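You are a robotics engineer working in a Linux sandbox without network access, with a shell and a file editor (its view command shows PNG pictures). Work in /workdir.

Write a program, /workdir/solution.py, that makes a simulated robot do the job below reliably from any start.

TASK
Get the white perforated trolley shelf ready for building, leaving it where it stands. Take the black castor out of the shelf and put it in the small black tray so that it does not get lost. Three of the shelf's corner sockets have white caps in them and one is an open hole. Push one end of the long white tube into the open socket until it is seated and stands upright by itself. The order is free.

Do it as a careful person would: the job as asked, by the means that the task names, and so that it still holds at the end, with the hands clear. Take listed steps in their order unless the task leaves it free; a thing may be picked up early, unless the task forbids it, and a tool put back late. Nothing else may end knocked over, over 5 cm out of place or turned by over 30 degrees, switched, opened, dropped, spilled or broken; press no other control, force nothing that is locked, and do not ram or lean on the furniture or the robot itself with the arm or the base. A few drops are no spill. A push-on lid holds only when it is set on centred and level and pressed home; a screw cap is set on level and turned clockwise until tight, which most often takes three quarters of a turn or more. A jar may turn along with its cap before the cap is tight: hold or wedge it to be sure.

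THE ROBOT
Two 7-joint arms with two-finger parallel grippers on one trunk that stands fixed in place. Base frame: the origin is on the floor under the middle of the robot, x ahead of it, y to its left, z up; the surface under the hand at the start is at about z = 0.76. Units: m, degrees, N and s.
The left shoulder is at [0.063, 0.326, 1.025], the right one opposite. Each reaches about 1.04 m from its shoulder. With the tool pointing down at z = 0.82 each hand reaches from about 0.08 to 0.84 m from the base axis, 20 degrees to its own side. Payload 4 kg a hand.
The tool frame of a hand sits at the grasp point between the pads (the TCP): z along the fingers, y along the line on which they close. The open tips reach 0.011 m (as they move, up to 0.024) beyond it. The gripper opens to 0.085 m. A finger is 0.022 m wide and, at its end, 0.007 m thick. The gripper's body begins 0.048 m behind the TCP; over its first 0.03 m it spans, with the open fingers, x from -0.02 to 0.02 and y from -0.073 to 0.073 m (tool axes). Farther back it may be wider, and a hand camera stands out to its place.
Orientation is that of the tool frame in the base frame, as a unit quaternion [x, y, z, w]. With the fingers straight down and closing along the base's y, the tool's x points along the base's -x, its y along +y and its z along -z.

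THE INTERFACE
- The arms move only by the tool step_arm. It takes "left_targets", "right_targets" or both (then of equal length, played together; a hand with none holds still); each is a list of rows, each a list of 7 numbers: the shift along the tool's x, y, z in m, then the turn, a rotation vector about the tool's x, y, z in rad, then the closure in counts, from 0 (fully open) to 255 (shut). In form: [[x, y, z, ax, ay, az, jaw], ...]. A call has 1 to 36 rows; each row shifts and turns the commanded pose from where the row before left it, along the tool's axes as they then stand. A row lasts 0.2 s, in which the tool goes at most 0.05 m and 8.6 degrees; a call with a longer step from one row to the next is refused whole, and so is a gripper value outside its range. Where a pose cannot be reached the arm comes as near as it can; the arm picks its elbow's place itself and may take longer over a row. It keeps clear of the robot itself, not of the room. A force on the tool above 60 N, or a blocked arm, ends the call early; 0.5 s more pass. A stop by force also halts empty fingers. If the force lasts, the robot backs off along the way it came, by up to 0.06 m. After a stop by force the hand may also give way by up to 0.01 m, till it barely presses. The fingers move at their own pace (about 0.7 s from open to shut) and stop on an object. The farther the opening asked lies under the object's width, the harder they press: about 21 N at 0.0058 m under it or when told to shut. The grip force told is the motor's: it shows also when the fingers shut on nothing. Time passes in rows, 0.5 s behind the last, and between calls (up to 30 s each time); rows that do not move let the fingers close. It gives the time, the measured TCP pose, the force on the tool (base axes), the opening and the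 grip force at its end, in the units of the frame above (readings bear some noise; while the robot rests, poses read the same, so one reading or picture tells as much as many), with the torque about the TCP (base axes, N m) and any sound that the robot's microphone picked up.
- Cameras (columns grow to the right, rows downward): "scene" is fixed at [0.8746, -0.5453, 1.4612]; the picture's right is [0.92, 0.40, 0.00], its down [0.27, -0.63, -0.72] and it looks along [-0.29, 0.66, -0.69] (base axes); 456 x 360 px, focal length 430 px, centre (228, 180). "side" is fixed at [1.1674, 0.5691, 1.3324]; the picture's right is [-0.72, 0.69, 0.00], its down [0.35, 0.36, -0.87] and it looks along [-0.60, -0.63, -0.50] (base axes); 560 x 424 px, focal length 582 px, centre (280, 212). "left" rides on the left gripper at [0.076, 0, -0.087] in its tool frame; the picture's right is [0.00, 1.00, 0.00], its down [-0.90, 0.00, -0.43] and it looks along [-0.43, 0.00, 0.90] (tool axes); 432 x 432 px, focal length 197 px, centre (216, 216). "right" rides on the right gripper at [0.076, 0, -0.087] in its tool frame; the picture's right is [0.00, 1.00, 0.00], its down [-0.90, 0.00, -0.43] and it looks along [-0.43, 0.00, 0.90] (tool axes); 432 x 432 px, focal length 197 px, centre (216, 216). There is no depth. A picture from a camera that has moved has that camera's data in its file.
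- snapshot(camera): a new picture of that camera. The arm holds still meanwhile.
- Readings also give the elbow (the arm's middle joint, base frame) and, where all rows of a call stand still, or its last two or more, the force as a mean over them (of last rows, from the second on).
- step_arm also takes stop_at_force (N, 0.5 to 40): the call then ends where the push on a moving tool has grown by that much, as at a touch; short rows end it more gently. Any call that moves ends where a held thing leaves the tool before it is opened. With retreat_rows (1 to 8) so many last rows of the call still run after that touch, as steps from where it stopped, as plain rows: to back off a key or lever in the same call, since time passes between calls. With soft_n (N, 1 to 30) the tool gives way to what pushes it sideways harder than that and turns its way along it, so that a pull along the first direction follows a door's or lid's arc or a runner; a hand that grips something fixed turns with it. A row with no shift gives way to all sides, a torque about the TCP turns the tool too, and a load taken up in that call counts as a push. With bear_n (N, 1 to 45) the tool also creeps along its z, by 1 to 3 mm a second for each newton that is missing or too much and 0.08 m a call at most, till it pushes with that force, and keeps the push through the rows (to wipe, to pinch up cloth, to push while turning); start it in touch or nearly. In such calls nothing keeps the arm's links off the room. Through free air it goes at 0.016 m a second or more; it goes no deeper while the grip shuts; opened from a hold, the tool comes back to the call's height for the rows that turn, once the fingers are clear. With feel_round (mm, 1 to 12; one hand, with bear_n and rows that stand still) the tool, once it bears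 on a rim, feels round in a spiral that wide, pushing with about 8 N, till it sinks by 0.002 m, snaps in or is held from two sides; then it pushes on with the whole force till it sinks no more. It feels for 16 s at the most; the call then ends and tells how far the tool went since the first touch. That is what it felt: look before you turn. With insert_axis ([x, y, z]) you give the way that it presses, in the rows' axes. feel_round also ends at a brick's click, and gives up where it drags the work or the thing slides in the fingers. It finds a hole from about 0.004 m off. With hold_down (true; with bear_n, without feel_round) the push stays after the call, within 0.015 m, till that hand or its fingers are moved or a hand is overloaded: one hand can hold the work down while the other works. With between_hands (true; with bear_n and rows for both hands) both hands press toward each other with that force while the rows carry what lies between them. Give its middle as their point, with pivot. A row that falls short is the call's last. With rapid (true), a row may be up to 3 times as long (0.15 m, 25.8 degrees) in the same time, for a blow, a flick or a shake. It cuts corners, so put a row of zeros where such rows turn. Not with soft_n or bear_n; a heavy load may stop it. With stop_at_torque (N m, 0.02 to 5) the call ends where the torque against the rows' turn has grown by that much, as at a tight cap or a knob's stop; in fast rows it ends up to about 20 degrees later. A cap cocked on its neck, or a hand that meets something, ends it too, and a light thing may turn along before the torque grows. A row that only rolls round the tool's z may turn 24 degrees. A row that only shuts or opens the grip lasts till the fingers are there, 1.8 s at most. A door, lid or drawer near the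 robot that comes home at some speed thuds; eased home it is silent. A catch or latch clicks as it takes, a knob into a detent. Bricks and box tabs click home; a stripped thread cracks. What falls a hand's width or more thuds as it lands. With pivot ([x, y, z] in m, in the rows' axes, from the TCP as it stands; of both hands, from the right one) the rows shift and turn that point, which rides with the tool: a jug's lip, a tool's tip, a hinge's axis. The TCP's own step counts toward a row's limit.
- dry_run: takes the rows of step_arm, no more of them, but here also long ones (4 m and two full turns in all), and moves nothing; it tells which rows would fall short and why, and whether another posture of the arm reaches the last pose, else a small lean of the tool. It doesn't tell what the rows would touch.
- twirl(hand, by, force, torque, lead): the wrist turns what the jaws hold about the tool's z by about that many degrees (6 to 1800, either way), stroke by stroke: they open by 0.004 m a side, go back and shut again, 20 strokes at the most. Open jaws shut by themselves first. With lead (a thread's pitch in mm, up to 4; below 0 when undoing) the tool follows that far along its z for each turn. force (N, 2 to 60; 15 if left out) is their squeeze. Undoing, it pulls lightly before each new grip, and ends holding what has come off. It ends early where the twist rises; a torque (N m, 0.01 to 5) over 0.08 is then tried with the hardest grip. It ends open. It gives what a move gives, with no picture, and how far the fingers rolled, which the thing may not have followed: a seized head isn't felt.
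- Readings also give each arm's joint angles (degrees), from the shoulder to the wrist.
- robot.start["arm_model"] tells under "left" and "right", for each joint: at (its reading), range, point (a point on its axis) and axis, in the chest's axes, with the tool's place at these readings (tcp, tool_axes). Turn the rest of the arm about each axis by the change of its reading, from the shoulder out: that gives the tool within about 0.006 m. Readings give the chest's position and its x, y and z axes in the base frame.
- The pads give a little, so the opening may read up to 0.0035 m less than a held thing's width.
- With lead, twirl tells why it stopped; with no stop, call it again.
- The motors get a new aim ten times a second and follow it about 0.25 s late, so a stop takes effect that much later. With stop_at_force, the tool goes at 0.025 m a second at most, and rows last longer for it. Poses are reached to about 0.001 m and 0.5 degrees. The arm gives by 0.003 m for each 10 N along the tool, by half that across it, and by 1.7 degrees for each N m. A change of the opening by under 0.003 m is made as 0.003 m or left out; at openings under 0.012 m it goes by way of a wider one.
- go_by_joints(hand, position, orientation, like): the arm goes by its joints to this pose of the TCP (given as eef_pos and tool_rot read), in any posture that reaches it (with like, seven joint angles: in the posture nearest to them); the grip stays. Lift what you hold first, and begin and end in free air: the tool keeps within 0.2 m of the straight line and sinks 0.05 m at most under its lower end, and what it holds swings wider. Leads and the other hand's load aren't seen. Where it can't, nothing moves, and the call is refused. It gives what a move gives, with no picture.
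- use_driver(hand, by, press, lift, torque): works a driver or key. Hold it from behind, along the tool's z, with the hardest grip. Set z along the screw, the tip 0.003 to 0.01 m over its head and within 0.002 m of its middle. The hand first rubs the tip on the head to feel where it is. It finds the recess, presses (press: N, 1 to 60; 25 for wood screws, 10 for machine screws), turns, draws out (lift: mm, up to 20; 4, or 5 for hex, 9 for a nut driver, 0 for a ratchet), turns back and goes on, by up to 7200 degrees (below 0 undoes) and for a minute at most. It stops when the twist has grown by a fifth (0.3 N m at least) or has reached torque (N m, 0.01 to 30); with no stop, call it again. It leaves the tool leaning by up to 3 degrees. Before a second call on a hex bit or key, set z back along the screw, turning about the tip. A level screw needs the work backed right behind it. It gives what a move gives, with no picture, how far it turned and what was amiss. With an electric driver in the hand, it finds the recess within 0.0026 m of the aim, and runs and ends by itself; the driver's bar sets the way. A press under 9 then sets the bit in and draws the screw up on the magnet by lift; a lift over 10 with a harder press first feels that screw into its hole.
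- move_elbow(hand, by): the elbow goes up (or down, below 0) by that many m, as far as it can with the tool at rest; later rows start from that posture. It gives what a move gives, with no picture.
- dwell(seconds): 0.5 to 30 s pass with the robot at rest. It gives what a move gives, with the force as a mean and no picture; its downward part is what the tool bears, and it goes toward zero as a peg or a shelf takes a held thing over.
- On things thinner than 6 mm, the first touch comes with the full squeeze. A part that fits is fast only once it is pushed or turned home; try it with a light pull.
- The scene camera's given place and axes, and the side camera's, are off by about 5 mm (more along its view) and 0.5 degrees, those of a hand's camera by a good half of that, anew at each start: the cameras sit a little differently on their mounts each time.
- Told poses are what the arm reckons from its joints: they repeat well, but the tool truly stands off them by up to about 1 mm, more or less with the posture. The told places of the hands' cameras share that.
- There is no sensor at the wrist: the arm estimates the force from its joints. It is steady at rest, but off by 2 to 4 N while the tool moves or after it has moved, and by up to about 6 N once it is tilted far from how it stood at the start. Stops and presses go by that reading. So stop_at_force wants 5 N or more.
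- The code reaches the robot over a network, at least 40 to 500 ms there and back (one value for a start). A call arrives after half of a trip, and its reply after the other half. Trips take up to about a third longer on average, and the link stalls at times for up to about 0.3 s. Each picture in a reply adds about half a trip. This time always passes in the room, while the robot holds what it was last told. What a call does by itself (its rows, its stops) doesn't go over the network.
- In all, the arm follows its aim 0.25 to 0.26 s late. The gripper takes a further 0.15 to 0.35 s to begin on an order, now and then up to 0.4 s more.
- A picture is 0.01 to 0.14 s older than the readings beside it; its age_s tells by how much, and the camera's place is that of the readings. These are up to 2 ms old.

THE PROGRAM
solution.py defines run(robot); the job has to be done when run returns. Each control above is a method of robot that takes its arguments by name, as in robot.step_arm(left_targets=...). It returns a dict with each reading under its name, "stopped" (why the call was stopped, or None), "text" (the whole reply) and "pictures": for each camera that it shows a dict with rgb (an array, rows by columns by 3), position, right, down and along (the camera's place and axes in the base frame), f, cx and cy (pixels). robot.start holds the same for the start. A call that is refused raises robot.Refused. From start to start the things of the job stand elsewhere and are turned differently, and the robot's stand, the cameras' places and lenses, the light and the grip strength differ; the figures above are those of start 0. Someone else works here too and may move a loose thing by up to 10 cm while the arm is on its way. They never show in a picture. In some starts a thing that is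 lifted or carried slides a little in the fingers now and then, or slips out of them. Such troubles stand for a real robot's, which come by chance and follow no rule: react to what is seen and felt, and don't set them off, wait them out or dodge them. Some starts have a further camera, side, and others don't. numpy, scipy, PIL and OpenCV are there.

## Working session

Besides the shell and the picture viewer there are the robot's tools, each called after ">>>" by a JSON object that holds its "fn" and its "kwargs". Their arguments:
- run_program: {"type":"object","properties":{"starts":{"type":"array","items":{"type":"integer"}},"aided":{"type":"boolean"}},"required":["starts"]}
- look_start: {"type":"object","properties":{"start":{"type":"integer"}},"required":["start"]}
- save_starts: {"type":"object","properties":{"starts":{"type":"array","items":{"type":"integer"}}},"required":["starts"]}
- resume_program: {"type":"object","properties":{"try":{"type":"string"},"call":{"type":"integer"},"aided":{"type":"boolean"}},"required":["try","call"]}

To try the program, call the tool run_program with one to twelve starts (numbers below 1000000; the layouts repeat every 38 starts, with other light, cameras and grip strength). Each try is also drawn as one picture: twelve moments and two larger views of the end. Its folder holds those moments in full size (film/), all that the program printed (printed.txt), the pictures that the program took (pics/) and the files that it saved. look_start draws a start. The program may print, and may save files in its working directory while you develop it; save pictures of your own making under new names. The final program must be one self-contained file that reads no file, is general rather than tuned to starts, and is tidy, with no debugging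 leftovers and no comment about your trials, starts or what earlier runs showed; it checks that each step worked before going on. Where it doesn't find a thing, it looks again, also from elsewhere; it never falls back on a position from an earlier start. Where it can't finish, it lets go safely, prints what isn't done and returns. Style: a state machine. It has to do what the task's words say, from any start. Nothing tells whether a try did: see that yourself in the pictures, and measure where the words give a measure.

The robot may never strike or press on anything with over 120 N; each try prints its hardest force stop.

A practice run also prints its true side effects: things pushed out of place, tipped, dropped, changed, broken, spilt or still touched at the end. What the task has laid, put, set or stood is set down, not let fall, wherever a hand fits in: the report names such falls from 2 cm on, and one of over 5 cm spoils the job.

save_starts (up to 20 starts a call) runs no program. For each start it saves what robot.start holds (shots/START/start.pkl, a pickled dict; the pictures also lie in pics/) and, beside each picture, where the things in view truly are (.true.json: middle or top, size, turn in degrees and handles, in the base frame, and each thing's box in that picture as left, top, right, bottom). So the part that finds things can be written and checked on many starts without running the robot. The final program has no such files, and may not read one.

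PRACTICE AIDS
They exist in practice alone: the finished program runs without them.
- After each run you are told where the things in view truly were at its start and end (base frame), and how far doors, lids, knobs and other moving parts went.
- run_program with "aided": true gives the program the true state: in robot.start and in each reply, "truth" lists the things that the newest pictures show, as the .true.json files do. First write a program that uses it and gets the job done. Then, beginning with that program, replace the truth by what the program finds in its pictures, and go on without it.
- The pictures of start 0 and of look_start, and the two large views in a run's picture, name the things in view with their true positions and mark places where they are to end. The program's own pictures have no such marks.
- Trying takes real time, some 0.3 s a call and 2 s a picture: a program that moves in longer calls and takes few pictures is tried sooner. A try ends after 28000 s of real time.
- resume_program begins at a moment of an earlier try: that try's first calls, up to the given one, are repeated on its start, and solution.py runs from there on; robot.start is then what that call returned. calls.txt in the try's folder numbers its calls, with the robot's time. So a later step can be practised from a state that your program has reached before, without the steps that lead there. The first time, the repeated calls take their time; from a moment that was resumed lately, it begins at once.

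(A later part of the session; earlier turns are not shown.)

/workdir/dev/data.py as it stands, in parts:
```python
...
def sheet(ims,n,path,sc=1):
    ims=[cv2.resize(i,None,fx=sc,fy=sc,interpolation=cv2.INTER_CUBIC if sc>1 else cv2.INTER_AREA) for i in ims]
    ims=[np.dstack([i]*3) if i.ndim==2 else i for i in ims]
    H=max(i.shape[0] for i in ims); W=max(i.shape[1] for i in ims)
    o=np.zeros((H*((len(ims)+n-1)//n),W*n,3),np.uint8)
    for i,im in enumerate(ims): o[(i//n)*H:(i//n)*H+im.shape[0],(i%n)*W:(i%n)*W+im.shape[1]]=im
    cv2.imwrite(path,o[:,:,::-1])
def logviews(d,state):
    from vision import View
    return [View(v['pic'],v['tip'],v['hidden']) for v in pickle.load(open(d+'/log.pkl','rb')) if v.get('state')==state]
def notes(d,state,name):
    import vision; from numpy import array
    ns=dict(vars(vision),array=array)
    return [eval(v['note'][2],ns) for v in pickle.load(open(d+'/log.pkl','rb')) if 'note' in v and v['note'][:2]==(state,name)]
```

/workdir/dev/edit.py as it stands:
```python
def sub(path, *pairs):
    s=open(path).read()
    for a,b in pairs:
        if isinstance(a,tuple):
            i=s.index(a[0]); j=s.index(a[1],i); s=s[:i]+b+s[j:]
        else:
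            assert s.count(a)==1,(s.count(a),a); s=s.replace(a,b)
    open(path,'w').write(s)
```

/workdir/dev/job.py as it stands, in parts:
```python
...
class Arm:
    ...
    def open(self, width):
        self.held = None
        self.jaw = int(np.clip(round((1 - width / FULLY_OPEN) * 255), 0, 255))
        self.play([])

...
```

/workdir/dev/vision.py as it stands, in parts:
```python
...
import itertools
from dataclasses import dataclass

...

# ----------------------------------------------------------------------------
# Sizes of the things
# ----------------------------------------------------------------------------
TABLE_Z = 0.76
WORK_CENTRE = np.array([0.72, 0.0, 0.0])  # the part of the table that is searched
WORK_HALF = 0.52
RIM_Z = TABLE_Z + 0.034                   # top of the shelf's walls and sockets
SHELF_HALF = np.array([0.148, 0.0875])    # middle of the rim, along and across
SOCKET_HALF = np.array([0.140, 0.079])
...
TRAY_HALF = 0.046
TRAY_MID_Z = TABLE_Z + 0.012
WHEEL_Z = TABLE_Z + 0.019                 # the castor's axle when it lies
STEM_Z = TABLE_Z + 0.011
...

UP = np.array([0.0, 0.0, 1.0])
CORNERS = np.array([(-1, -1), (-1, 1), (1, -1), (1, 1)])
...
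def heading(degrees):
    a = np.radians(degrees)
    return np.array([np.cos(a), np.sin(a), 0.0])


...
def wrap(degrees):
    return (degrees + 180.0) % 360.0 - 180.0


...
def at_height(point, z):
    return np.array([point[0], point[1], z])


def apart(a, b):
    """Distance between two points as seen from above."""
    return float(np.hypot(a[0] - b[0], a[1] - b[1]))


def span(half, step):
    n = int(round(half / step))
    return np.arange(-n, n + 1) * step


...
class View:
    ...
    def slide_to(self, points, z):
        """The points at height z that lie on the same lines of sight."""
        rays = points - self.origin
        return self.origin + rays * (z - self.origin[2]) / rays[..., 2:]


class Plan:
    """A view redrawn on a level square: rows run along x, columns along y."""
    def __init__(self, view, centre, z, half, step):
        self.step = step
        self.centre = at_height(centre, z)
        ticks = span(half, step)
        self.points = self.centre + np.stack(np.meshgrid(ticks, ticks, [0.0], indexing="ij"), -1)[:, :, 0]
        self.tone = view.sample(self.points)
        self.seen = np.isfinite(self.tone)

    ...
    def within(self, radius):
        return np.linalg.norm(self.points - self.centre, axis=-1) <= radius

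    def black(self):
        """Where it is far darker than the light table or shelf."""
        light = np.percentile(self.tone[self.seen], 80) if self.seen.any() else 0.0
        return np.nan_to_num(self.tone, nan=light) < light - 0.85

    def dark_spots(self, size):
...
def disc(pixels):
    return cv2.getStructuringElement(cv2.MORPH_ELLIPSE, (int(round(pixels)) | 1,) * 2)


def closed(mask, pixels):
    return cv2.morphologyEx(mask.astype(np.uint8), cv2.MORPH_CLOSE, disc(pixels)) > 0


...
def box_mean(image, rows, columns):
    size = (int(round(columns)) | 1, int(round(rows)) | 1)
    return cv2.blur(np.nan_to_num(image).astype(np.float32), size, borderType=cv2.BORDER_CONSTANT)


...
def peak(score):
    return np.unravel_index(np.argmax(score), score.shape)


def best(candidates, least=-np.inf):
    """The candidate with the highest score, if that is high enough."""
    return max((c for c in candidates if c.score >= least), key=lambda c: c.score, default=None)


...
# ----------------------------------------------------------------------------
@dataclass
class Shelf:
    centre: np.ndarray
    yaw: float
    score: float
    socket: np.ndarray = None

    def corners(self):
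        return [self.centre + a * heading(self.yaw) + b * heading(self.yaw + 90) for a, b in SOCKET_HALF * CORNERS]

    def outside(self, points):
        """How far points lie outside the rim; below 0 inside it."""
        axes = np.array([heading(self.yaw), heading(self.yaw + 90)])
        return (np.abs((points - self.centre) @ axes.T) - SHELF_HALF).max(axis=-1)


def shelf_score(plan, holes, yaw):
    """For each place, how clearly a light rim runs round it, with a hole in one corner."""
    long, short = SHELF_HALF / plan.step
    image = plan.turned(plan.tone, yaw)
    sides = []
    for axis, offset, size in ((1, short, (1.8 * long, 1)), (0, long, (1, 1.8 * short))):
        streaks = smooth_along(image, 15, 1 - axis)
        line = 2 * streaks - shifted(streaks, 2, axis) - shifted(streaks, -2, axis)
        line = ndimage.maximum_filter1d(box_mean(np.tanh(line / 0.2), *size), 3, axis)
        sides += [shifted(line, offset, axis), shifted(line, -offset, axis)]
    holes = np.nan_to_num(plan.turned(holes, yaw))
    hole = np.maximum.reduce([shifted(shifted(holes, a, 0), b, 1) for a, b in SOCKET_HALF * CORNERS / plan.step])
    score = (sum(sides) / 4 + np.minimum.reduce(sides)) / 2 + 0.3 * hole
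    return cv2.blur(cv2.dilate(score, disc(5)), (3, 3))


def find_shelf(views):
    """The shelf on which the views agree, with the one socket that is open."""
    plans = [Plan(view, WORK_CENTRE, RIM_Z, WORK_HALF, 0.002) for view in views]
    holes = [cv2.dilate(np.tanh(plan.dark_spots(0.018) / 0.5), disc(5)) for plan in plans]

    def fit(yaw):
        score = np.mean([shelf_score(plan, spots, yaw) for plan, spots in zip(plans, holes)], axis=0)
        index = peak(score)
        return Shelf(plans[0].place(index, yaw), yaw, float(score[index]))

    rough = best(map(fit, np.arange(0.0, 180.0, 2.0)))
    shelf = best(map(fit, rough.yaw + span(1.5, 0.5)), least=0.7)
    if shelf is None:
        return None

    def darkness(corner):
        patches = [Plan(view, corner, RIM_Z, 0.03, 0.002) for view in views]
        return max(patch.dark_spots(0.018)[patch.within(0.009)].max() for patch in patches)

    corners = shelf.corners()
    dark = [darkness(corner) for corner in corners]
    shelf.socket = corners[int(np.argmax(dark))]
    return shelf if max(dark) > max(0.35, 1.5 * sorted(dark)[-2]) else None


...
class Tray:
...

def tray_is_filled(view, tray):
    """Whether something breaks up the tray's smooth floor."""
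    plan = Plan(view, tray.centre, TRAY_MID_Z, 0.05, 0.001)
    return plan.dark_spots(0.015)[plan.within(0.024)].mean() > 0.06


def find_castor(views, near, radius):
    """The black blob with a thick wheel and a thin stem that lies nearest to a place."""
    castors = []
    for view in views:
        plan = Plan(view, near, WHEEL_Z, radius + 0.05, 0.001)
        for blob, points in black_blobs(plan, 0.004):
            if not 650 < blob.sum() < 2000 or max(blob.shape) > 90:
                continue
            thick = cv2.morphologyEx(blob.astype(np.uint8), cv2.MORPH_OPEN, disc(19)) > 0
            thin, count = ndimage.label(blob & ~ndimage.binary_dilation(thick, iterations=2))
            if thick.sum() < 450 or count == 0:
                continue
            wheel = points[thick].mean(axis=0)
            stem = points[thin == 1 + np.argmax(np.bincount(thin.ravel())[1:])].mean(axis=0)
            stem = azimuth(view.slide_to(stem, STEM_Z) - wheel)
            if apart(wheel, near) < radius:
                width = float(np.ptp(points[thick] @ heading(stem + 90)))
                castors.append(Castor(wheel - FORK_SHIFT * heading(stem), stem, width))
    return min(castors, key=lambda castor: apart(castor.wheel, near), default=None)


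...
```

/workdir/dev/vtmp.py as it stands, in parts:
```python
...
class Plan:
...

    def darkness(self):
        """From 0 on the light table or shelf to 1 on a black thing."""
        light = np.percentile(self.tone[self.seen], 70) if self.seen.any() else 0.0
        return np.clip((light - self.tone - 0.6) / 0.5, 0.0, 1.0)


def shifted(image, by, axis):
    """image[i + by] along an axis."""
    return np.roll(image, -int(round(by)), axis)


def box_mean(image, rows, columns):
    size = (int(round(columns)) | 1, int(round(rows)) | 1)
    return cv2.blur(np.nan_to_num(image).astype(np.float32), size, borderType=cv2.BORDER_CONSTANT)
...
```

View /workdir/dev/g.png

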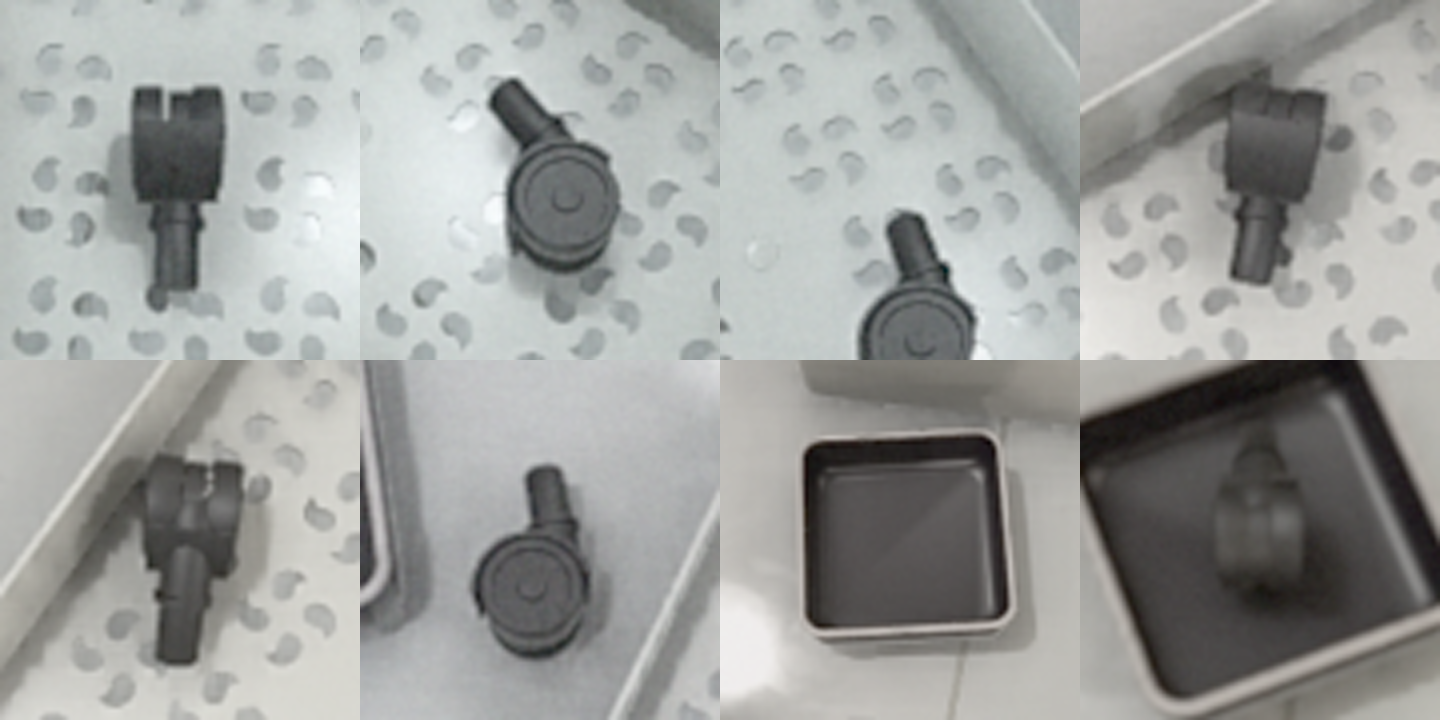

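```bash
cd /workdir; cat > /tmp/z.py <<'EOF'
import sys; sys.path.insert(0,'dev')
from data import *; from vision import *
def tr(n):
    t=json.load(open(glob.glob(f'shots/{n%38}/pics/*scene.true.json')[0]))
    t=t if isinstance(t,list) else t.get('things',t)
    return {x['name']:x for x in t}
for d in sorted(glob.glob('runs/01[123]*')):
    n=int(d.split('start')[1]); T=tr(n); c=np.array(T['make-up tray']['centre']); w=np.array(T['first castor wheel']['centre'])
    out=[]
    for st in ('find_castor','carry_castor'):
        V=logviews(d,st)
        if not V: continue
        v=V[0]; p=Plan(v,c,TRAY_MID_Z,0.12,0.002); L=np.percentile(p.tone[p.seen],80)
        ins=L-p.tone[p.within(0.03)&p.seen]; ring=L-p.tone[p.within(0.085)&~p.within(0.072)&p.seen]
        out+= [st[:5],'L%.0f'%(np.exp(L)-8),np.round(np.percentile(ins,[10,50,90]),1),np.round(np.percentile(ring,[50,90,97]),1)]
    for st in ('find_castor','take_castor'):
        v=logviews(d,st)[0]; p=Plan(v,w,WHEEL_Z,0.07,0.001); L=np.percentile(p.tone[p.seen],80)
        out+=['|',np.round(np.percentile(L-p.tone[p.within(0.010)],[10,50]),1)]
    print(n,*out)
EOF
python /tmp/z.py
```

```text
100 find_ L175 [1.2 1.3 1.5] [0.1 0.1 0.2] carry L185 [0.8 1.  1.3] [0.1 0.2 0.2] | [1.3 1.5] | [1.2 1.4]
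101 find_ L168 [1.1 1.3 1.4] [0.1 0.2 0.4] carry L177 [0.6 0.8 1. ] [0.1 0.1 0.3] | [1.3 1.5] | [1.3 1.5]
102 find_ L162 [1.5 1.6 1.7] [0.1 0.7 0.9] carry L158 [1.  1.2 1.2] [0.1 0.6 1. ] | [1.3 1.6] | [1.3 1.5]
103 find_ L153 [0.9 1.  1.4] [0.1 0.3 0.4] carry L151 [0.4 0.6 0.9] [0.1 0.1 0.2] | [1.3 1.6] | [1.2 1.5]Traceback (most recent call last):
  File "/tmp/z.py", line 8, in <module>
    n=int(d.split('start')[1]); T=tr(n); c=np.array(T['make-up tray']['centre']); w=np.array(T['first castor wheel']['centre'])
                                                                                             ~^^^^^^^^^^^^^^^^^^^^^^
KeyError: 'first castor wheel'
```

```bash
cd /workdir; cat >> dev/data.py <<'EOF'
def layout(n):
    T={}
    for f in glob.glob(f'/workdir/shots/{n%38}/pics/*.true.json'):
        t=json.load(open(f)); t=t if isinstance(t,list) else t.get('things',t)
        T.update({x['name']:x for x in t})
    s=np.array(T['shelf tray']['centre']) if 'shelf tray' in T else np.array(T['castor']['centre'])+[0,0.034,0]
    return dict(tray=np.array(T['make-up tray']['centre']),tray_yaw=T['make-up tray']['yaw'],shelf=s,wheel=np.array([s[0],s[1]-0.006,0.779]))
EOF
sed -i 's/T=tr(n);.*/T=layout(n); c=T["tray"]; w=T["wheel"]/' /tmp/z.py; python /tmp/z.py
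```

```text
100 find_ L175 [1.2 1.3 1.5] [0.1 0.1 0.2] carry L185 [0.8 1.  1.3] [0.1 0.2 0.2] | [1.3 1.5] | [1.2 1.4]
101 find_ L168 [1.1 1.3 1.4] [0.1 0.2 0.4] carry L177 [0.6 0.8 1. ] [0.1 0.1 0.3] | [1.3 1.5] | [1.3 1.5]
102 find_ L162 [1.5 1.6 1.7] [0.1 0.7 0.9] carry L158 [1.  1.2 1.2] [0.1 0.6 1. ] | [1.3 1.6] | [1.3 1.5]
103 find_ L153 [0.9 1.  1.4] [0.1 0.3 0.4] carry L151 [0.4 0.6 0.9] [0.1 0.1 0.2] | [1.3 1.6] | [1.2 1.5]
104 find_ L174 [1.4 1.5 1.6] [0.1 0.2 0.4] carry L180 [1.1 1.3 1.4] [0.1 0.2 0.2] | [1.2 1.5] | [1.2 1.5]
105 find_ L180 [0.9 1.3 1.5] [0.1 0.5 0.6] carry L189 [0.7 0.9 1.1] [0.1 0.4 0.7] | [1.4 1.7] | [1.4 1.7]
106 find_ L191 [1.2 1.4 1.4] [0.1 0.4 0.5] carry L196 [1.  1.1 1.2] [0.1 0.3 0.4] | [1.2 1.4] | [1.3 1.5]
107 find_ L179 [1.2 1.4 2.1] [0.1 0.5 0.7] carry L176 [1.  1.2 1.3] [0.1 0.1 0.2] | [1.1 1.4] | [1.2 1.4]
108 find_ L165 [1.  1.3 1.6] [0.1 0.5 0.7] carry L186 [0.8 1.  1.2] [0.  0.3 0.7] | [1.3 1.5] | [1.2 1.5]
109 find_ L138 [0.9 1.  1.4] [0.  0.2 0.4] carry L158 [0.8 0.9 1.1] [0.  0.1 0.1] | [1.3 1.6] | [1.2 1.5]
110 find_ L180 [1.1 1.3 1.5] [0.  0.1 0.2] carry L156 [0.9 1.2 1.3] [0.  0.1 0.3] | [1.2 1.6] | [1.2 1.5]
111 find_ L176 [1.2 1.4 1.5] [0.  0.1 0.5] carry L169 [0.9 1.2 1.3] [0.  0.1 0.1] | [1.2 1.5] | [1.  1.5]
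112 find_ L164 [1.  1.5 1.6] [0.  0.2 0.4] carry L167 [1.2 1.4 1.6] [0.  0.1 0.1] | [1.3 1.6] | [1.2 1.6]
113 find_ L164 [0.9 1.1 1.3] [0.  0.1 0.3] carry L178 [0.4 0.6 0.7] [0.1 0.1 0.2] | [1.3 1.6] | [1.3 1.5]
114 find_ L154 [1.2 1.4 1.5] [0.1 0.1 0.1] carry L153 [0.9 1.  1.1] [0.1 0.1 0.2] | [1.4 1.6] | [1.3 1.6]
115 find_ L190 [1.1 1.3 1.5] [0.  0.1 0.2] carry L170 [0.5 0.7 1. ] [0.  0.1 0.1] | [1.2 1.5] | [1.2 1.5]
116 find_ L192 [1.3 1.5 1.6] [0.  0.1 1.7] carry L212 [0.4 0.5 0.9] [0.  0.1 0.1] | [1.3 1.6] | [1.1 1.4]
117 find_ L156 [1.2 1.4 1.5] [0.1 0.2 0.2] carry L147 [1.1 1.3 1.5] [0.  0.2 0.2] | [1.4 1.7] | [1.1 1.5]
118 find_ L164 [0.9 1.1 1.4] [0.1 0.4 0.5] carry L163 [0.4 0.6 1. ] [0.1 0.3 0.5] | [1.4 1.8] | [1.4 1.8]
119 find_ L168 [1.4 1.5 1.7] [0.1 0.1 0.3] carry L177 [1.1 1.3 1.5] [0.1 0.1 0.1] | [1.1 1.6] | [1.1 1.5]
120 find_ L179 [1.  1.1 1.4] [0.1 0.1 0.5] carry L192 [0.6 0.9 1.2] [0.1 0.1 0.1] | [1.4 1.9] | [1.4 1.7]
121 find_ L168 [1.2 1.4 1.5] [0.1 0.1 0.3] carry L193 [0.8 1.1 1.2] [0.1 0.1 0.3] | [1.3 1.5] | [1.2 1.5]
122 find_ L162 [1.3 1.4 1.5] [0.  0.1 0.3] carry L172 [0.9 1.1 1.2] [0.1 0.1 0.2] | [1.2 1.5] | [1.3 1.5]
123 find_ L153 [1.2 1.4 1.6] [0.  0.1 0.2] carry L158 [0.7 1.  1.3] [0.1 0.1 0.1] | [1.3 1.6] | [1.4 1.6]
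10 find_ L159 [1.  1.2 1.4] [0.  0.1 0.4] carry L160 [0.6 0.8 1. ] [0.1 0.2 1.2] | [1.4 1.6] | [1.3 1.7]
11 find_ L160 [1.3 1.5 1.6] [0.1 0.2 2.4] | [1.4 1.8] | [1.2 1.5]
12 find_ L182 [1.2 1.4 1.5] [0.  0.1 0.3] carry L205 [0.  0.1 1.2] [0.1 0.3 0.7] | [1.4 1.6] | [1.1 1.5]
13 find_ L149 [0.9 1.2 1.5] [0.1 0.4 0.5] carry L167 [0.5 0.9 1.2] [0.1 0.3 0.4] | [1.2 1.5] | [1.3 1.6]
14 find_ L180 [1.4 1.5 1.6] [0.1 0.2 0.5] carry L181 [1.  1.1 1.2] [0.1 0.2 0.3] | [1.2 1.5] | [1.2 1.5]
15 find_ L150 [1.6 1.6 1.7] [0.1 0.8 1. ] carry L147 [1.2 1.3 1.4] [0.  0.9 1. ] | [1.3 1.6] | [1.3 1.6]
16 find_ L154 [1.5 1.6 1.7] [0.1 0.2 0.3] carry L144 [0.4 0.5 0.8] [0.  0.2 0.2] | [1.3 1.6] | [1.3 1.6]
17 find_ L165 [1.  1.2 1.4] [0.  0.2 0.4] carry L172 [0.5 0.8 1. ] [0.  0.1 0.3] | [1.3 1.6] | [1.2 1.5]
18 find_ L205 [1.  1.3 1.5] [0.1 0.2 2. ] carry L160 [0.4 0.6 1. ] [0.  0.1 0.1] | [1.3 1.7] | [1.1 1.5]
19 find_ L138 [1.2 1.4 1.6] [0.1 0.1 0.3] carry L141 [1.  1.3 1.3] [0.  0.1 0.1] | [1.4 1.6] | [1.2 1.5]
20 find_ L162 [1.4 1.5 1.6] [0.  0.2 0.5] | [1.2 1.4] | [1.3 1.5]
21 find_ L174 [1.2 1.3 1.6] [0.  0.5 0.8] | [1.4 1.7] | [1.1 1.5]
```

```bash
cd /workdir; cp dev/vision.py dev/vision_v2.bak; cp dev/job.py dev/job_v2.bak; cat > /tmp/e.py <<'EOF'
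import sys; sys.path.insert(0,'dev')
from edit import sub
sub('dev/vision.py',
("from dataclasses import dataclass","from dataclasses import dataclass, replace"),
(("WHEEL_Z = TABLE_Z","UP = np.array"),'''WHEEL_Z = TABLE_Z + 0.019                 # the castor's axle when it lies in the shelf or the tray
WHEEL_RADIUS = 0.016
WHEEL_WIDTH = 0.024
STEM_RADIUS = 0.0055
STEM_ENDS = (0.012, 0.037)                # from the axle, along the stem
STEM_OFFSET = 0.009                       # by which the stem passes the axle

'''),
('''    def black(self):
        """Where it is far darker than the light table or shelf."""
        light = np.percentile(self.tone[self.seen], 80) if self.seen.any() else 0.0
        return np.nan_to_num(self.tone, nan=light) < light - 0.85
''','''    def darkness(self):
        """How much darker than the light table or shelf it is; 0 where it is not seen."""
        light = np.percentile(self.tone[self.seen], 80) if self.seen.any() else 0.0
        return np.nan_to_num(light - self.tone)

    def outline(self, *parts):
        """What convex parts cover in the view, each given by points on it."""
        mask = np.zeros(self.tone.shape, np.uint8)
        for part in parts:
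            pixels = (self.view.slide_to(part, self.centre[2]) - self.points[0, 0])[:, 1::-1] / self.step
            cv2.fillConvexPoly(mask, cv2.convexHull(np.round(16 * pixels).astype(np.int32)), 1, shift=4)
        return mask > 0
'''),
('''        self.step = step
        self.centre = at_height(centre, z)
''','''        self.view = view
        self.step = step
        self.centre = at_height(centre, z)
'''),
('''def closed(mask, pixels):
    return cv2.morphologyEx(mask.astype(np.uint8), cv2.MORPH_CLOSE, disc(pixels)) > 0
''','''def morphed(mask, operation, pixels):
    return cv2.morphologyEx(mask.astype(np.uint8), operation, disc(pixels)) > 0
'''),
(("@dataclass\nclass Shelf:","def shelf_score"),'''@dataclass
class Box:
    centre: np.ndarray
    yaw: float
    score: float = 0.0

    def rectangle(self, half):
        return [self.centre + a * heading(self.yaw) + b * heading(self.yaw + 90) for a, b in half * CORNERS]

    def outside(self, points):
        """How far points lie outside the rim, as seen from above; below 0 inside it."""
        axes = np.array([heading(self.yaw), heading(self.yaw + 90)])
        return (np.abs((points - self.centre) @ axes.T) - self.HALF).max(axis=-1)


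@dataclass
class Shelf(Box):
    socket: np.ndarray = None

    HALF = SHELF_HALF
    TOP = RIM_Z


'''),
("corners = shelf.corners()","corners = shelf.rectangle(SOCKET_HALF)"),
(("@dataclass\nclass Tray:","def tray_is_filled"),'''class Tray(Box):
    HALF = TRAY_HALF
    TOP = TABLE_Z + 0.024
    SHADES = (0.85, 1.15)    # where black may begin: the tray's floor can gleam, and shadows can be deep


@dataclass
class Castor:
    wheel: np.ndarray
    stem: float     # heading along the stem, away from the wheel
    side: int       # 0 on its tread; on its side 1 or -1, with the stem to the left or right of the axle
    score: float = 0.0

    def on_stem(self, distance):
        aside = self.side * heading(self.stem + 90) if self.side else -UP
        return self.wheel + distance * heading(self.stem) + STEM_OFFSET * aside

    def parts(self):
        axle = UP if self.side else heading(self.stem + 90)
        return (cylinder(self.wheel - axle * WHEEL_WIDTH / 2, self.wheel + axle * WHEEL_WIDTH / 2, WHEEL_RADIUS),
                cylinder(*map(self.on_stem, STEM_ENDS), STEM_RADIUS))


def cylinder(start, end, radius):
    """Points round both ends of a cylinder."""
    across = np.linalg.svd([end - start])[2][1:]
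    turns = np.linspace(0, 2 * np.pi, 16, endpoint=False)
    circle = radius * np.column_stack([np.cos(turns), np.sin(turns)]) @ across
    return np.vstack([start + circle, end + circle])


def tray_masks(view, tray, shade):
    """Round a tray: what is in sight, what of that is black, and how far each place is outside its outline."""
    plan = Plan(view, tray.centre, TRAY_MID_Z, 0.12, 0.002)
    outline = plan.outline(np.array([at_height(corner, z) for corner in tray.rectangle(TRAY_HALF - 0.002)
                                     for z in (TABLE_Z, tray.TOP)]))
    outside = (ndimage.distance_transform_edt(~outline) - ndimage.distance_transform_edt(outline)) * plan.step
    black = ndimage.binary_fill_holes(morphed(plan.darkness() > shade, cv2.MORPH_CLOSE, 5) | ~plan.seen)
    return plan.seen, black & plan.seen, outside


def tray_match(view, tray, shade):
    """How well the black fills a tray's outline, from 0 to 1."""
    _, black, outside = tray_masks(view, tray, shade)
    black &= outside < 0.012
    return float((black & (outside < 0)).sum() / (black | (outside < 0)).sum())


def tray_is_there(view, tray):
    """Whether the part of the tray that shows past the fingers lies where it should."""
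    for shade in Tray.SHADES:
        seen, black, outside = tray_masks(view, tray, shade)
        inner = seen & (outside < -0.006)
        labels, _ = ndimage.label(black)
        blob = np.isin(labels, labels[inner & black])
        if (blob & inner).sum() > 0.3 * inner.sum() and (outside[blob] > 0.014).mean() < 0.1:
            return True
    return False


def find_tray(views):
    """The tray: a black blob, wholly in sight, with the outline of a flat square box."""
    trays = []
    for view, shade in itertools.product(views, Tray.SHADES):
        plan = Plan(view, WORK_CENTRE, TRAY_MID_Z, WORK_HALF, 0.002)
        black = ndimage.binary_fill_holes(morphed(plan.darkness() > shade, cv2.MORPH_CLOSE, 5))
        labels, count = ndimage.label(morphed(black, cv2.MORPH_OPEN, 0.045 / plan.step))
        for blob in (labels == number + 1 for number in range(count)):
            if 0.006 < blob.sum() * plan.step ** 2 < 0.018 and plan.seen[morphed(blob, cv2.MORPH_DILATE, 5)].all():
                for yaw in np.arange(0.0, 90.0, 7.5):
                    tray = Tray(plan.points[blob].mean(axis=0), yaw)
                    trays.append(replace(tray, score=tray_match(view, tray, shade)))
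    return best(trays, least=0.75)


'''),
(("def find_castor(views","# ----------------------------------------------------------------------------\n# The tube"),'''def blackness(plan):
    """From 0 for light things and light shadows to 1 for black things."""
    return np.clip((plan.darkness() - 0.6) / 0.7, 0.0, 1.0).astype(np.float32)


def fit_castor(view, place):
    """The lie of the castor whose outline best fits the black at a place."""
    plan, frame = (Plan(view, place, WHEEL_Z, half, 0.001) for half in (0.085, 0.065))
    black = blackness(plan)

    def fit(castor):
        wheel, stem = (frame.outline(part) for part in castor.parts())
        stem &= ~wheel
        border = morphed(wheel | stem, cv2.MORPH_DILATE, 11) & ~(wheel | stem)
        weights = 0.6 * wheel / wheel.sum() + 0.4 * stem / max(stem.sum(), 120) - border / border.sum()
        score = cv2.matchTemplate(black, weights.astype(np.float32), cv2.TM_CCORR)
        index = peak(score)
        wheel = plan.place(np.array(index) + len(weights) // 2)
        return replace(castor, wheel=wheel, score=float(score[index]))

    rough = best(fit(Castor(plan.centre, stem, side)) for stem in range(0, 360, 12) for side in (0, 1, -1))
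    return best(fit(Castor(plan.centre, stem, rough.side)) for stem in rough.stem + span(9, 3))


def find_castor(views, near, radius):
    """The castor within a radius of a place."""
    castors = []
    for view in views:
        plan = Plan(view, near, WHEEL_Z, radius + 0.05, 0.002)
        black = blackness(plan)
        lumps = (box_mean(black, 11, 11) - box_mean(black, 35, 35)) * plan.within(radius)
        for _ in range(6):
            place = plan.place(peak(lumps))
            if lumps.max() > 0.3:
                castors.append(fit_castor(view, place))
            lumps[np.linalg.norm(plan.points - place, axis=-1) < 0.025] = 0.0
    return best(castors, least=0.6)


'''),
)
EOF
python /tmp/e.py; cat > dev/t10.py <<'EOF'
import sys,time; sys.path.insert(0,'dev')
from data import *; from vision import *
import vision
from multiprocessing import Pool
def one(d):
    n=int(d.split('start')[1]); T=layout(n); out=[str(n)]
    def tr(V):
        t=find_tray(V)
        return 'NONE' if t is None else '%.2f/%2.0f'%(t.score,1000*apart(t.centre,T['tray']))
    S=logviews(d,'find_castor')[:2]
    out+=['tray',tr(S)]+[tr(logviews(d,s)[:1]) for s in ('carry_castor','check_tray') if logviews(d,s)]
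    t0=time.time()
    rec=[]; f=vision.fit_castor
    def g(*a): r=f(*a); rec.append(r); return r
    vision.fit_castor=g
    c=find_castor(S,T['shelf'],0.45); dt=time.time()-t0
    false=max([r.score for r in rec if apart(r.wheel,T['wheel'])>0.03] or [0])
    c2=find_castor(logviews(d,'take_castor')[:1],T['wheel'],0.04)
    vision.fit_castor=f
    for c in (c,c2): out+=['|','NONE' if c is None else '%.2f s%d %4.0f %s'%(c.score,c.side,wrap(c.stem+90),np.round(1000*(c.wheel-T['wheel'])[:2]))]
    return ' '.join(out)+' false %.2f t%.1f'%(false,dt)
with Pool(4) as p: print('\n'.join(p.map(one,sorted(glob.glob(sys.argv[1])))))
EOF
nproc; python dev/t10.py 'runs/01[123]*'
```

```text
2
100 tray 0.93/15 0.84/ 6 0.87/ 6 | 0.82 s0    3 [ 3. -6.] | 0.75 s0    0 [ 1. -3.] false 0.50 t4.1
101 tray 0.87/ 6 0.87/ 3 0.88/ 4 | 0.77 s0    0 [-4. -2.] | 0.77 s0    3 [-1. -1.] false 0.50 t3.9
102 tray 0.84/ 9 0.89/ 3 0.89/ 3 | 0.76 s0    3 [-2.  1.] | 0.75 s0   -3 [ 3. -6.] false 0.51 t4.0
103 tray 0.90/ 6 0.87/ 4 0.88/ 4 | 0.79 s0    3 [-5. -1.] | 0.73 s0   -3 [-3. -4.] false 0.50 t4.3
104 tray 0.89/ 7 0.87/ 5 0.88/ 5 | 0.73 s0    3 [-6.  0.] | 0.76 s0   -3 [ 0. -6.] false 0.53 t4.1
105 tray 0.90/ 9 0.89/ 7 0.90/ 7 | 0.74 s0    0 [-2.  3.] | 0.77 s0    0 [2. 2.] false 0.45 t4.0
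106 tray 0.89/ 4 0.88/ 2 0.89/ 2 | 0.74 s0    0 [-2.  0.] | 0.74 s0    3 [-2. -4.] false 0.48 t3.5
107 tray 0.87/10 0.87/ 5 0.88/ 4 | 0.74 s0    6 [-8.  9.] | 0.73 s0    0 [ 2. -7.] false 0.56 t4.1
108 tray 0.90/ 5 0.90/ 2 0.89/ 2 | 0.74 s0    0 [3. 1.] | 0.81 s0    0 [-1.  2.] false 0.53 t4.1
109 tray 0.88/ 4 0.88/ 4 0.89/ 4 | 0.78 s0    3 [-2. -3.] | 0.82 s0    0 [-3.  2.] false 0.50 t4.3
110 tray 0.91/ 4 0.89/ 5 0.89/ 5 | 0.83 s0    3 [-2. -2.] | 0.81 s0    3 [-3.  0.] false 0.50 t4.2
111 tray 0.89/ 2 0.86/ 3 0.86/ 4 | 0.80 s0    3 [-1.  1.] | 0.78 s0    0 [-5.  0.] false 0.54 t4.0
112 tray 0.89/ 4 0.89/ 4 0.88/ 4 | 0.74 s0    3 [-4. -1.] | 0.80 s0    3 [-3.  3.] false 0.52 t3.9
113 tray 0.90/ 9 0.89/ 0 0.89/ 0 | 0.79 s0    3 [5. 1.] | 0.75 s0   -3 [ 0. -3.] false 0.47 t4.2
114 tray 0.92/ 2 0.91/ 2 0.90/ 4 | 0.80 s0    0 [-1.  1.] | 0.79 s0   -3 [ 0. -4.] false 0.53 t4.1
115 tray 0.91/ 7 0.89/ 0 0.89/ 1 | 0.77 s0    3 [ 1. -2.] | 0.75 s0    3 [-4. -6.] false 0.46 t4.2
116 tray 0.91/10 0.88/ 5 0.88/ 5 | 0.75 s-1    3 [1. 3.] | 0.80 s0    0 [1. 1.] false 0.52 t3.9
117 tray 0.88/ 9 0.85/ 3 0.85/ 4 | 0.76 s0    3 [-2.  6.] | 0.80 s0    0 [3. 3.] false 0.48 t4.1
118 tray 0.87/10 0.91/ 5 0.92/ 5 | 0.77 s-1    3 [ 6. -1.] | 0.78 s0    0 [1. 1.] false 0.53 t3.8
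119 tray 0.91/ 2 0.90/ 3 0.91/ 4 | 0.75 s0    6 [-3. -1.] | 0.76 s0   -3 [ 1. -4.] false 0.53 t3.8
120 tray 0.89/ 7 0.87/ 8 0.86/ 8 | 0.78 s0    3 [-4.  3.] | 0.75 s0    0 [1. 1.] false 0.52 t3.9
121 tray 0.80/ 4 0.85/ 4 0.82/ 5 | 0.68 s0    3 [-1.  6.] | 0.72 s0   -3 [ 1. -4.] false 0.51 t4.3
122 tray 0.90/ 5 0.88/ 4 0.87/ 5 | 0.72 s0    3 [-1. -1.] | 0.81 s0    0 [ 1. -2.] false 0.46 t4.3
123 tray 0.91/ 5 0.87/ 4 0.89/ 4 | 0.75 s0    0 [0. 0.] | 0.79 s0   -3 [ 1. -4.] false 0.47 t3.9
10 tray 0.88/ 2 0.84/ 3 | 0.74 s0    0 [-3.  3.] | 0.76 s0   -3 [-1. -1.] false 0.55 t4.0
11 tray 0.91/13 | 0.81 s0    3 [4. 0.] | 0.79 s0    0 [-1.  2.] false 0.52 t4.1
12 tray 0.90/ 9 NONE | 0.75 s0    3 [-1.  1.] | 0.80 s0    0 [2. 1.] false 0.48 t3.9
13 tray 0.90/ 1 0.90/ 3 0.89/ 2 | 0.76 s0    3 [-1.  2.] | 0.79 s0   -3 [ 0. -2.] false 0.52 t3.9
14 tray 0.91/ 9 0.90/ 3 0.88/ 5 | 0.77 s0    3 [ 3. -2.] | 0.78 s0    0 [-1. -6.] false 0.50 t4.0
15 tray 0.85/ 9 0.93/ 2 0.88/ 5 | 0.75 s0    0 [ 0. -1.] | 0.80 s0   -3 [ 2. -3.] false 0.50 t3.3
16 tray 0.92/ 7 NONE 0.91/ 6 | 0.72 s0    3 [-1.  2.] | 0.79 s0    0 [-1. -2.] false 0.49 t3.8
17 tray 0.88/ 4 0.87/ 2 0.88/ 2 | 0.73 s0    0 [-4.  1.] | 0.74 s0    0 [-2. -6.] false 0.51 t4.2
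18 tray 0.91/13 0.89/ 2 0.89/ 9 | 0.76 s0    3 [ 5. -1.] | 0.77 s0    0 [1. 3.] false 0.49 t3.9
19 tray 0.88/ 6 0.84/ 3 0.84/ 3 | 0.78 s0    3 [-3.  5.] | 0.81 s0    3 [0. 6.] false 0.50 t3.9
20 tray 0.86/ 8 | 0.71 s0    3 [-9. -1.] | 0.74 s0    0 [-2. -6.] false 0.48 t4.0
21 tray 0.85/ 5 | 0.73 s0    3 [-2. -3.] | 0.83 s0    0 [0. 2.] false 0.52 t3.9
```

```bash
cd /workdir; cat > /tmp/e.py <<'EOF'
import sys; sys.path.insert(0,'dev')
from edit import sub
sub('dev/vision.py',
("border = morphed(wheel | stem, cv2.MORPH_DILATE, 11) & ~(wheel | stem)","border = morphed(wheel | stem, cv2.MORPH_DILATE, 15) & ~morphed(wheel | stem, cv2.MORPH_DILATE, 5)"))
EOF
python /tmp/e.py; cat > dev/t11.py <<'EOF'
import sys,time; sys.path.insert(0,'dev')
from data import *; from vision import *
import vision
ims=[]
def show(V,near,rad,tag):
    rec=[]; f=vision.fit_castor
    def g(v,p): r=f(v,p); rec.append((r,v)); return r
    vision.fit_castor=g; find_castor(V,near,rad); vision.fit_castor=f
    rec.sort(key=lambda x:-x[0].score)
    print(tag,[(round(r.score,2),r.side,int(r.stem),np.round(r.wheel[:2],3).tolist()) for r,v in rec[:4]])
    if not rec: return
    r,v=rec[0]; p=Plan(v,r.wheel,WHEEL_Z,0.06,0.0005)
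    im=np.clip(np.nan_to_num(p.tone-3)*100,0,255).astype(np.uint8); im=np.dstack([im]*3)
    cs,_=cv2.findContours(p.outline(*r.parts()).astype(np.uint8),cv2.RETR_EXTERNAL,cv2.CHAIN_APPROX_NONE); cv2.drawContours(im,cs,-1,(255,0,0),1)
    cv2.putText(im,f'{tag} {r.score:.2f} s{r.side}',(3,15),0,0.5,(0,0,255),1); ims.append(im)
for n in (10,11,12,14,15,20,21,13):
    d=f'runs/013_start{n}'; T=layout(n)
    S=logviews(d,'find_castor'); k=2 if n!=15 else len(S)-8
    show(S[k:k+2],T['shelf'],0.45,f'{n}far')
    C=logviews(d,'take_castor'); N=notes(d,'take_castor','find_castor')
    for i in (1,2):
        if len(C)>i:
            c=C[i]; near=c.slide_to(c.origin+c.axes[2]-0.2*c.axes[1],WHEEL_Z); show([c],near,0.05,f'{n}near{i}')
sheet(ims,7,'dev/g.png',1)
EOF
sed -i 's/; N=notes.*//' dev/t11.py; python dev/t11.py
```

```text
10far [(0.74, 0, 48, [0.729, -0.133]), (0.72, -1, 81, [0.727, -0.132]), (0.71, 0, 36, [0.726, -0.126]), (0.55, 0, 156, [0.902, -0.11])]
10near1 [(0.71, 0, 54, [0.732, -0.131]), (0.68, -1, 72, [0.729, -0.135])]
10near2 [(0.73, 0, 60, [0.739, -0.12]), (0.73, 0, 57, [0.737, -0.121])]
11far [(0.83, 1, 132, [0.738, -0.128]), (0.7, 0, 141, [0.734, -0.128]), (0.55, -1, 282, [1.001, -0.253]), (0.53, 0, 288, [0.982, -0.277])]
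11near1 [(0.74, 0, 144, [0.733, -0.128]), (0.72, 1, 135, [0.736, -0.125])]
11near2 [(0.74, 0, 144, [0.733, -0.128]), (0.72, 0, 138, [0.732, -0.13])]
12far [(0.78, 0, 120, [0.739, -0.057]), (0.73, 1, 114, [0.742, -0.052]), (0.52, -1, 351, [0.988, -0.254]), (0.52, 0, 288, [0.991, -0.274])]
12near1 [(0.76, 1, 108, [0.741, -0.056]), (0.73, 1, 108, [0.742, -0.057])]
12near2 [(0.82, 0, 117, [0.731, -0.039]), (0.7, 0, 315, [0.722, -0.024])]
14far [(0.78, 1, 96, [0.846, -0.296]), (0.73, 1, 96, [0.834, -0.295]), (0.56, -1, 348, [0.991, -0.309]), (0.49, 1, 144, [0.887, -0.182])]
15far [(0.53, 1, 324, [1.006, -0.315]), (0.51, -1, 336, [1.029, -0.376]), (0.5, 0, 255, [0.829, -0.346]), (0.49, 0, 285, [0.986, -0.324])]
15near1 [(0.87, 0, 90, [0.672, -0.14]), (0.76, 0, 90, [0.672, -0.135])]
15near2 [(0.83, 0, 270, [0.672, -0.137]), (0.67, 0, 75, [0.67, -0.157])]
20far [(0.69, 0, 306, [0.776, -0.192]), (0.68, 1, 108, [0.792, -0.205]), (0.67, 1, 108, [0.793, -0.206]), (0.52, 1, 321, [0.988, -0.361])]
20near1 [(0.81, 0, 291, [0.789, -0.187])]
20near2 [(0.81, 0, 291, [0.79, -0.187])]
21far [(0.78, -1, 171, [0.784, -0.015]), (0.69, 0, 147, [0.785, -0.016]), (0.59, -1, 294, [1.045, -0.256]), (0.58, 0, 306, [1.071, -0.313])]
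21near1 [(0.73, 0, 141, [0.783, -0.015]), (0.73, 0, 144, [0.783, -0.014])]
21near2 [(0.72, 0, 141, [0.783, -0.014]), (0.72, 0, 138, [0.78, -0.014])]
13far [(0.82, 0, 93, [0.652, -0.115]), (0.74, 0, 96, [0.653, -0.114]), (0.57, -1, 270, [0.942, -0.252]), (0.53, -1, 144, [0.961, -0.37])]
13near1 [(0.87, 0, 96, [0.653, -0.115]), (0.7, 0, 93, [0.651, -0.108])]
```

View /workdir/dev/g.png

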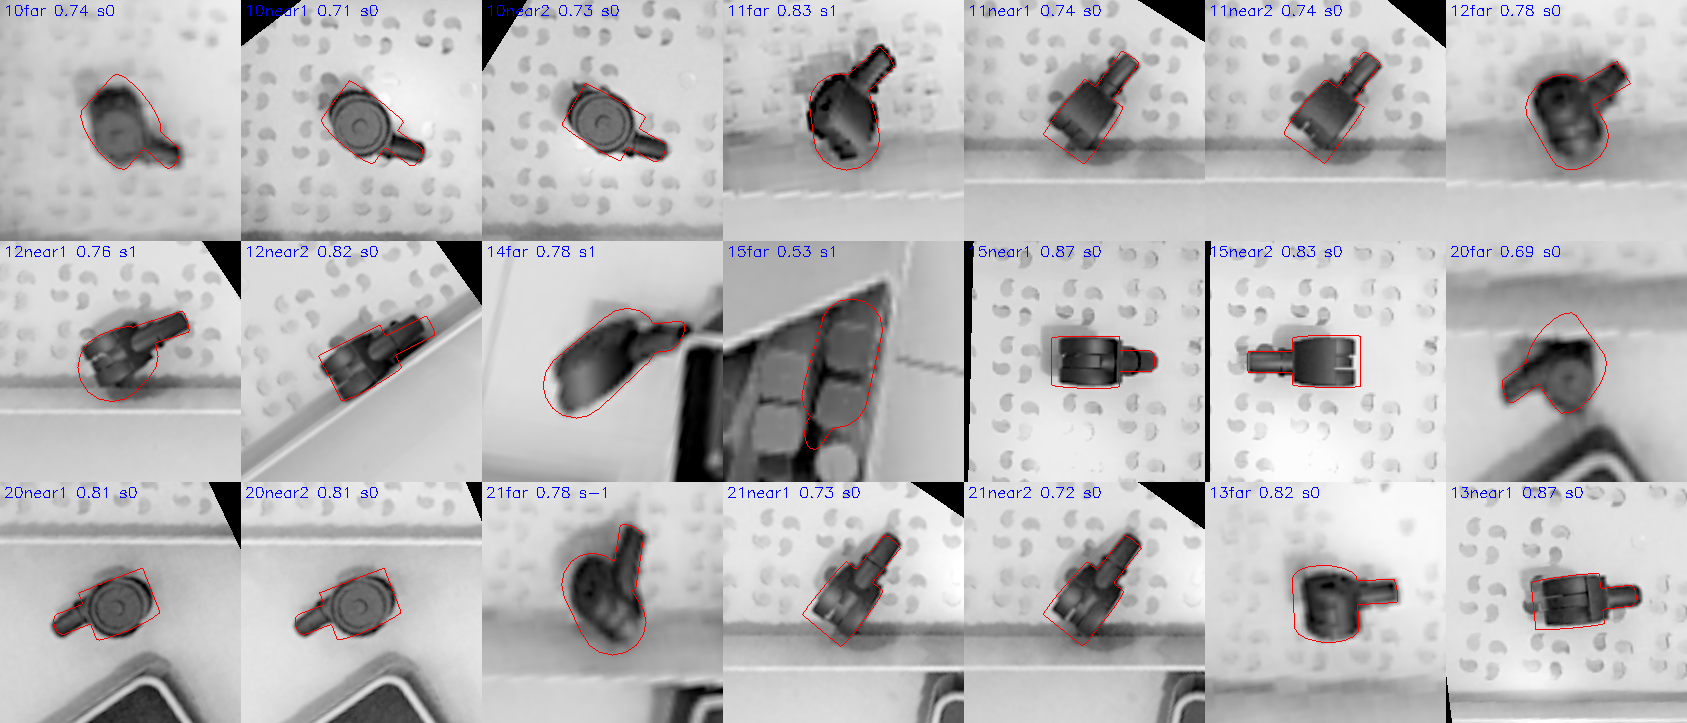

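```bash
cd /workdir; cat > /tmp/e.py <<'EOF'
import sys; sys.path.insert(0,'dev')
from edit import sub
sub('dev/vision.py',
("border = morphed(wheel | stem, cv2.MORPH_DILATE, 15) & ~morphed(wheel | stem, cv2.MORPH_DILATE, 5)","border = morphed(wheel | stem, cv2.MORPH_DILATE, 11) & ~(wheel | stem)"),
("    side: int       # 0 on its tread; on its side 1 or -1, with the stem to the left or right of the axle\n",""),
("""        aside = self.side * heading(self.stem + 90) if self.side else -UP
        return self.wheel + distance * heading(self.stem) + STEM_OFFSET * aside
""","""        return self.wheel + distance * heading(self.stem) - STEM_OFFSET * UP
"""),
("""        axle = UP if self.side else heading(self.stem + 90)
        return (cylinder(self.wheel - axle * WHEEL_WIDTH / 2, self.wheel + axle * WHEEL_WIDTH / 2, WHEEL_RADIUS),
""","""        axle = WHEEL_WIDTH / 2 * heading(self.stem + 90)
        return (cylinder(self.wheel - axle, self.wheel + axle, WHEEL_RADIUS),
"""),
("""stem, side)) for stem in range(0, 360, 12) for side in (0, 1, -1))
    return best(fit(Castor(plan.centre, stem, rough.side)) for""","""stem)) for stem in range(0, 360, 12))
    return best(fit(Castor(plan.centre, stem)) for"""),
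("# by which the stem passes the axle","# by which the stem lies lower than the axle"),
)
EOF
python /tmp/e.py; cat > /tmp/z.py <<'EOF'
import sys,time; sys.path.insert(0,'dev')
from data import *; from vision import *
import vision
D=[]
for d in sorted(glob.glob('runs/012*')):
    T=layout(int(d.split('start')[1])); D.append((logviews(d,'take_castor')[0],logviews(d,'find_castor')[0],T['wheel']))
def ev(**k):
    old={n:getattr(vision,n) for n in k}
    for n,v in k.items(): setattr(vision,n,v)
    a=[fit_castor(v,w) for v,_,w in D]; b=[fit_castor(v,w) for _,v,w in D]
    for n,v in old.items(): setattr(vision,n,v)
    print(k,'near %.3f far %.3f'%(np.mean([c.score for c in a]),np.mean([c.score for c in b])),np.round(1000*np.mean([c.wheel-x[2] for c,x in zip(a,D)],0),1),np.round(1000*np.std([c.wheel-x[2] for c,x in zip(a,D)],0),1))
ev()
for r in (0.013,0.014,0.015):
    for w in (0.020,0.022): ev(WHEEL_RADIUS=r,WHEEL_WIDTH=w)
vision.WHEEL_RADIUS=0.0145; vision.WHEEL_WIDTH=0.022
for s in (0.004,0.0045,0.005): ev(STEM_RADIUS=s)
vision.STEM_RADIUS=0.0048
for e in (0.033,0.035,0.039): ev(STEM_ENDS=(0.012,e))
EOF
python /tmp/z.py
```

```text
{} near 0.769 far 0.732 [ 0.1 -1.3  0. ] [1.8 2.9 0. ]
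{'WHEEL_RADIUS': 0.013, 'WHEEL_WIDTH': 0.02} near 0.791 far 0.785 [0.2 0.4 0. ] [1.5 2.1 0. ]
{'WHEEL_RADIUS': 0.013, 'WHEEL_WIDTH': 0.022} near 0.816 far 0.800 [0.  0.4 0. ] [1.4 2.3 0. ]
{'WHEEL_RADIUS': 0.014, 'WHEEL_WIDTH': 0.02} near 0.805 far 0.800 [ 0.  -0.7  0. ] [1.5 2.6 0. ]
{'WHEEL_RADIUS': 0.014, 'WHEEL_WIDTH': 0.022} near 0.824 far 0.798 [ 0.  -0.6  0. ] [1.4 2.5 0. ]
{'WHEEL_RADIUS': 0.015, 'WHEEL_WIDTH': 0.02} near 0.800 far 0.788 [ 0.2 -1.2  0. ] [1.5 2.8 0. ]
{'WHEEL_RADIUS': 0.015, 'WHEEL_WIDTH': 0.022} near 0.813 far 0.774 [ 0.  -1.1  0. ] [1.4 2.9 0. ]
{'STEM_RADIUS': 0.004} near 0.794 far 0.744 [ 0. -1.  0.] [1.5 2.4 0. ]
{'STEM_RADIUS': 0.0045} near 0.800 far 0.767 [ 0.3 -1.   0. ] [1.5 2.4 0. ]
{'STEM_RADIUS': 0.005} near 0.825 far 0.774 [-0.2 -0.8  0. ] [1.6 2.5 0. ]
{'STEM_ENDS': (0.012, 0.033)} near 0.825 far 0.811 [-0.2 -1.5  0. ] [1.6 2.3 0. ]
{'STEM_ENDS': (0.012, 0.035)} near 0.829 far 0.800 [-0.1 -1.2  0. ] [1.4 2.2 0. ]
{'STEM_ENDS': (0.012, 0.039)} near 0.800 far 0.749 [ 0.  -0.8  0. ] [1.4 2.4 0. ]
```

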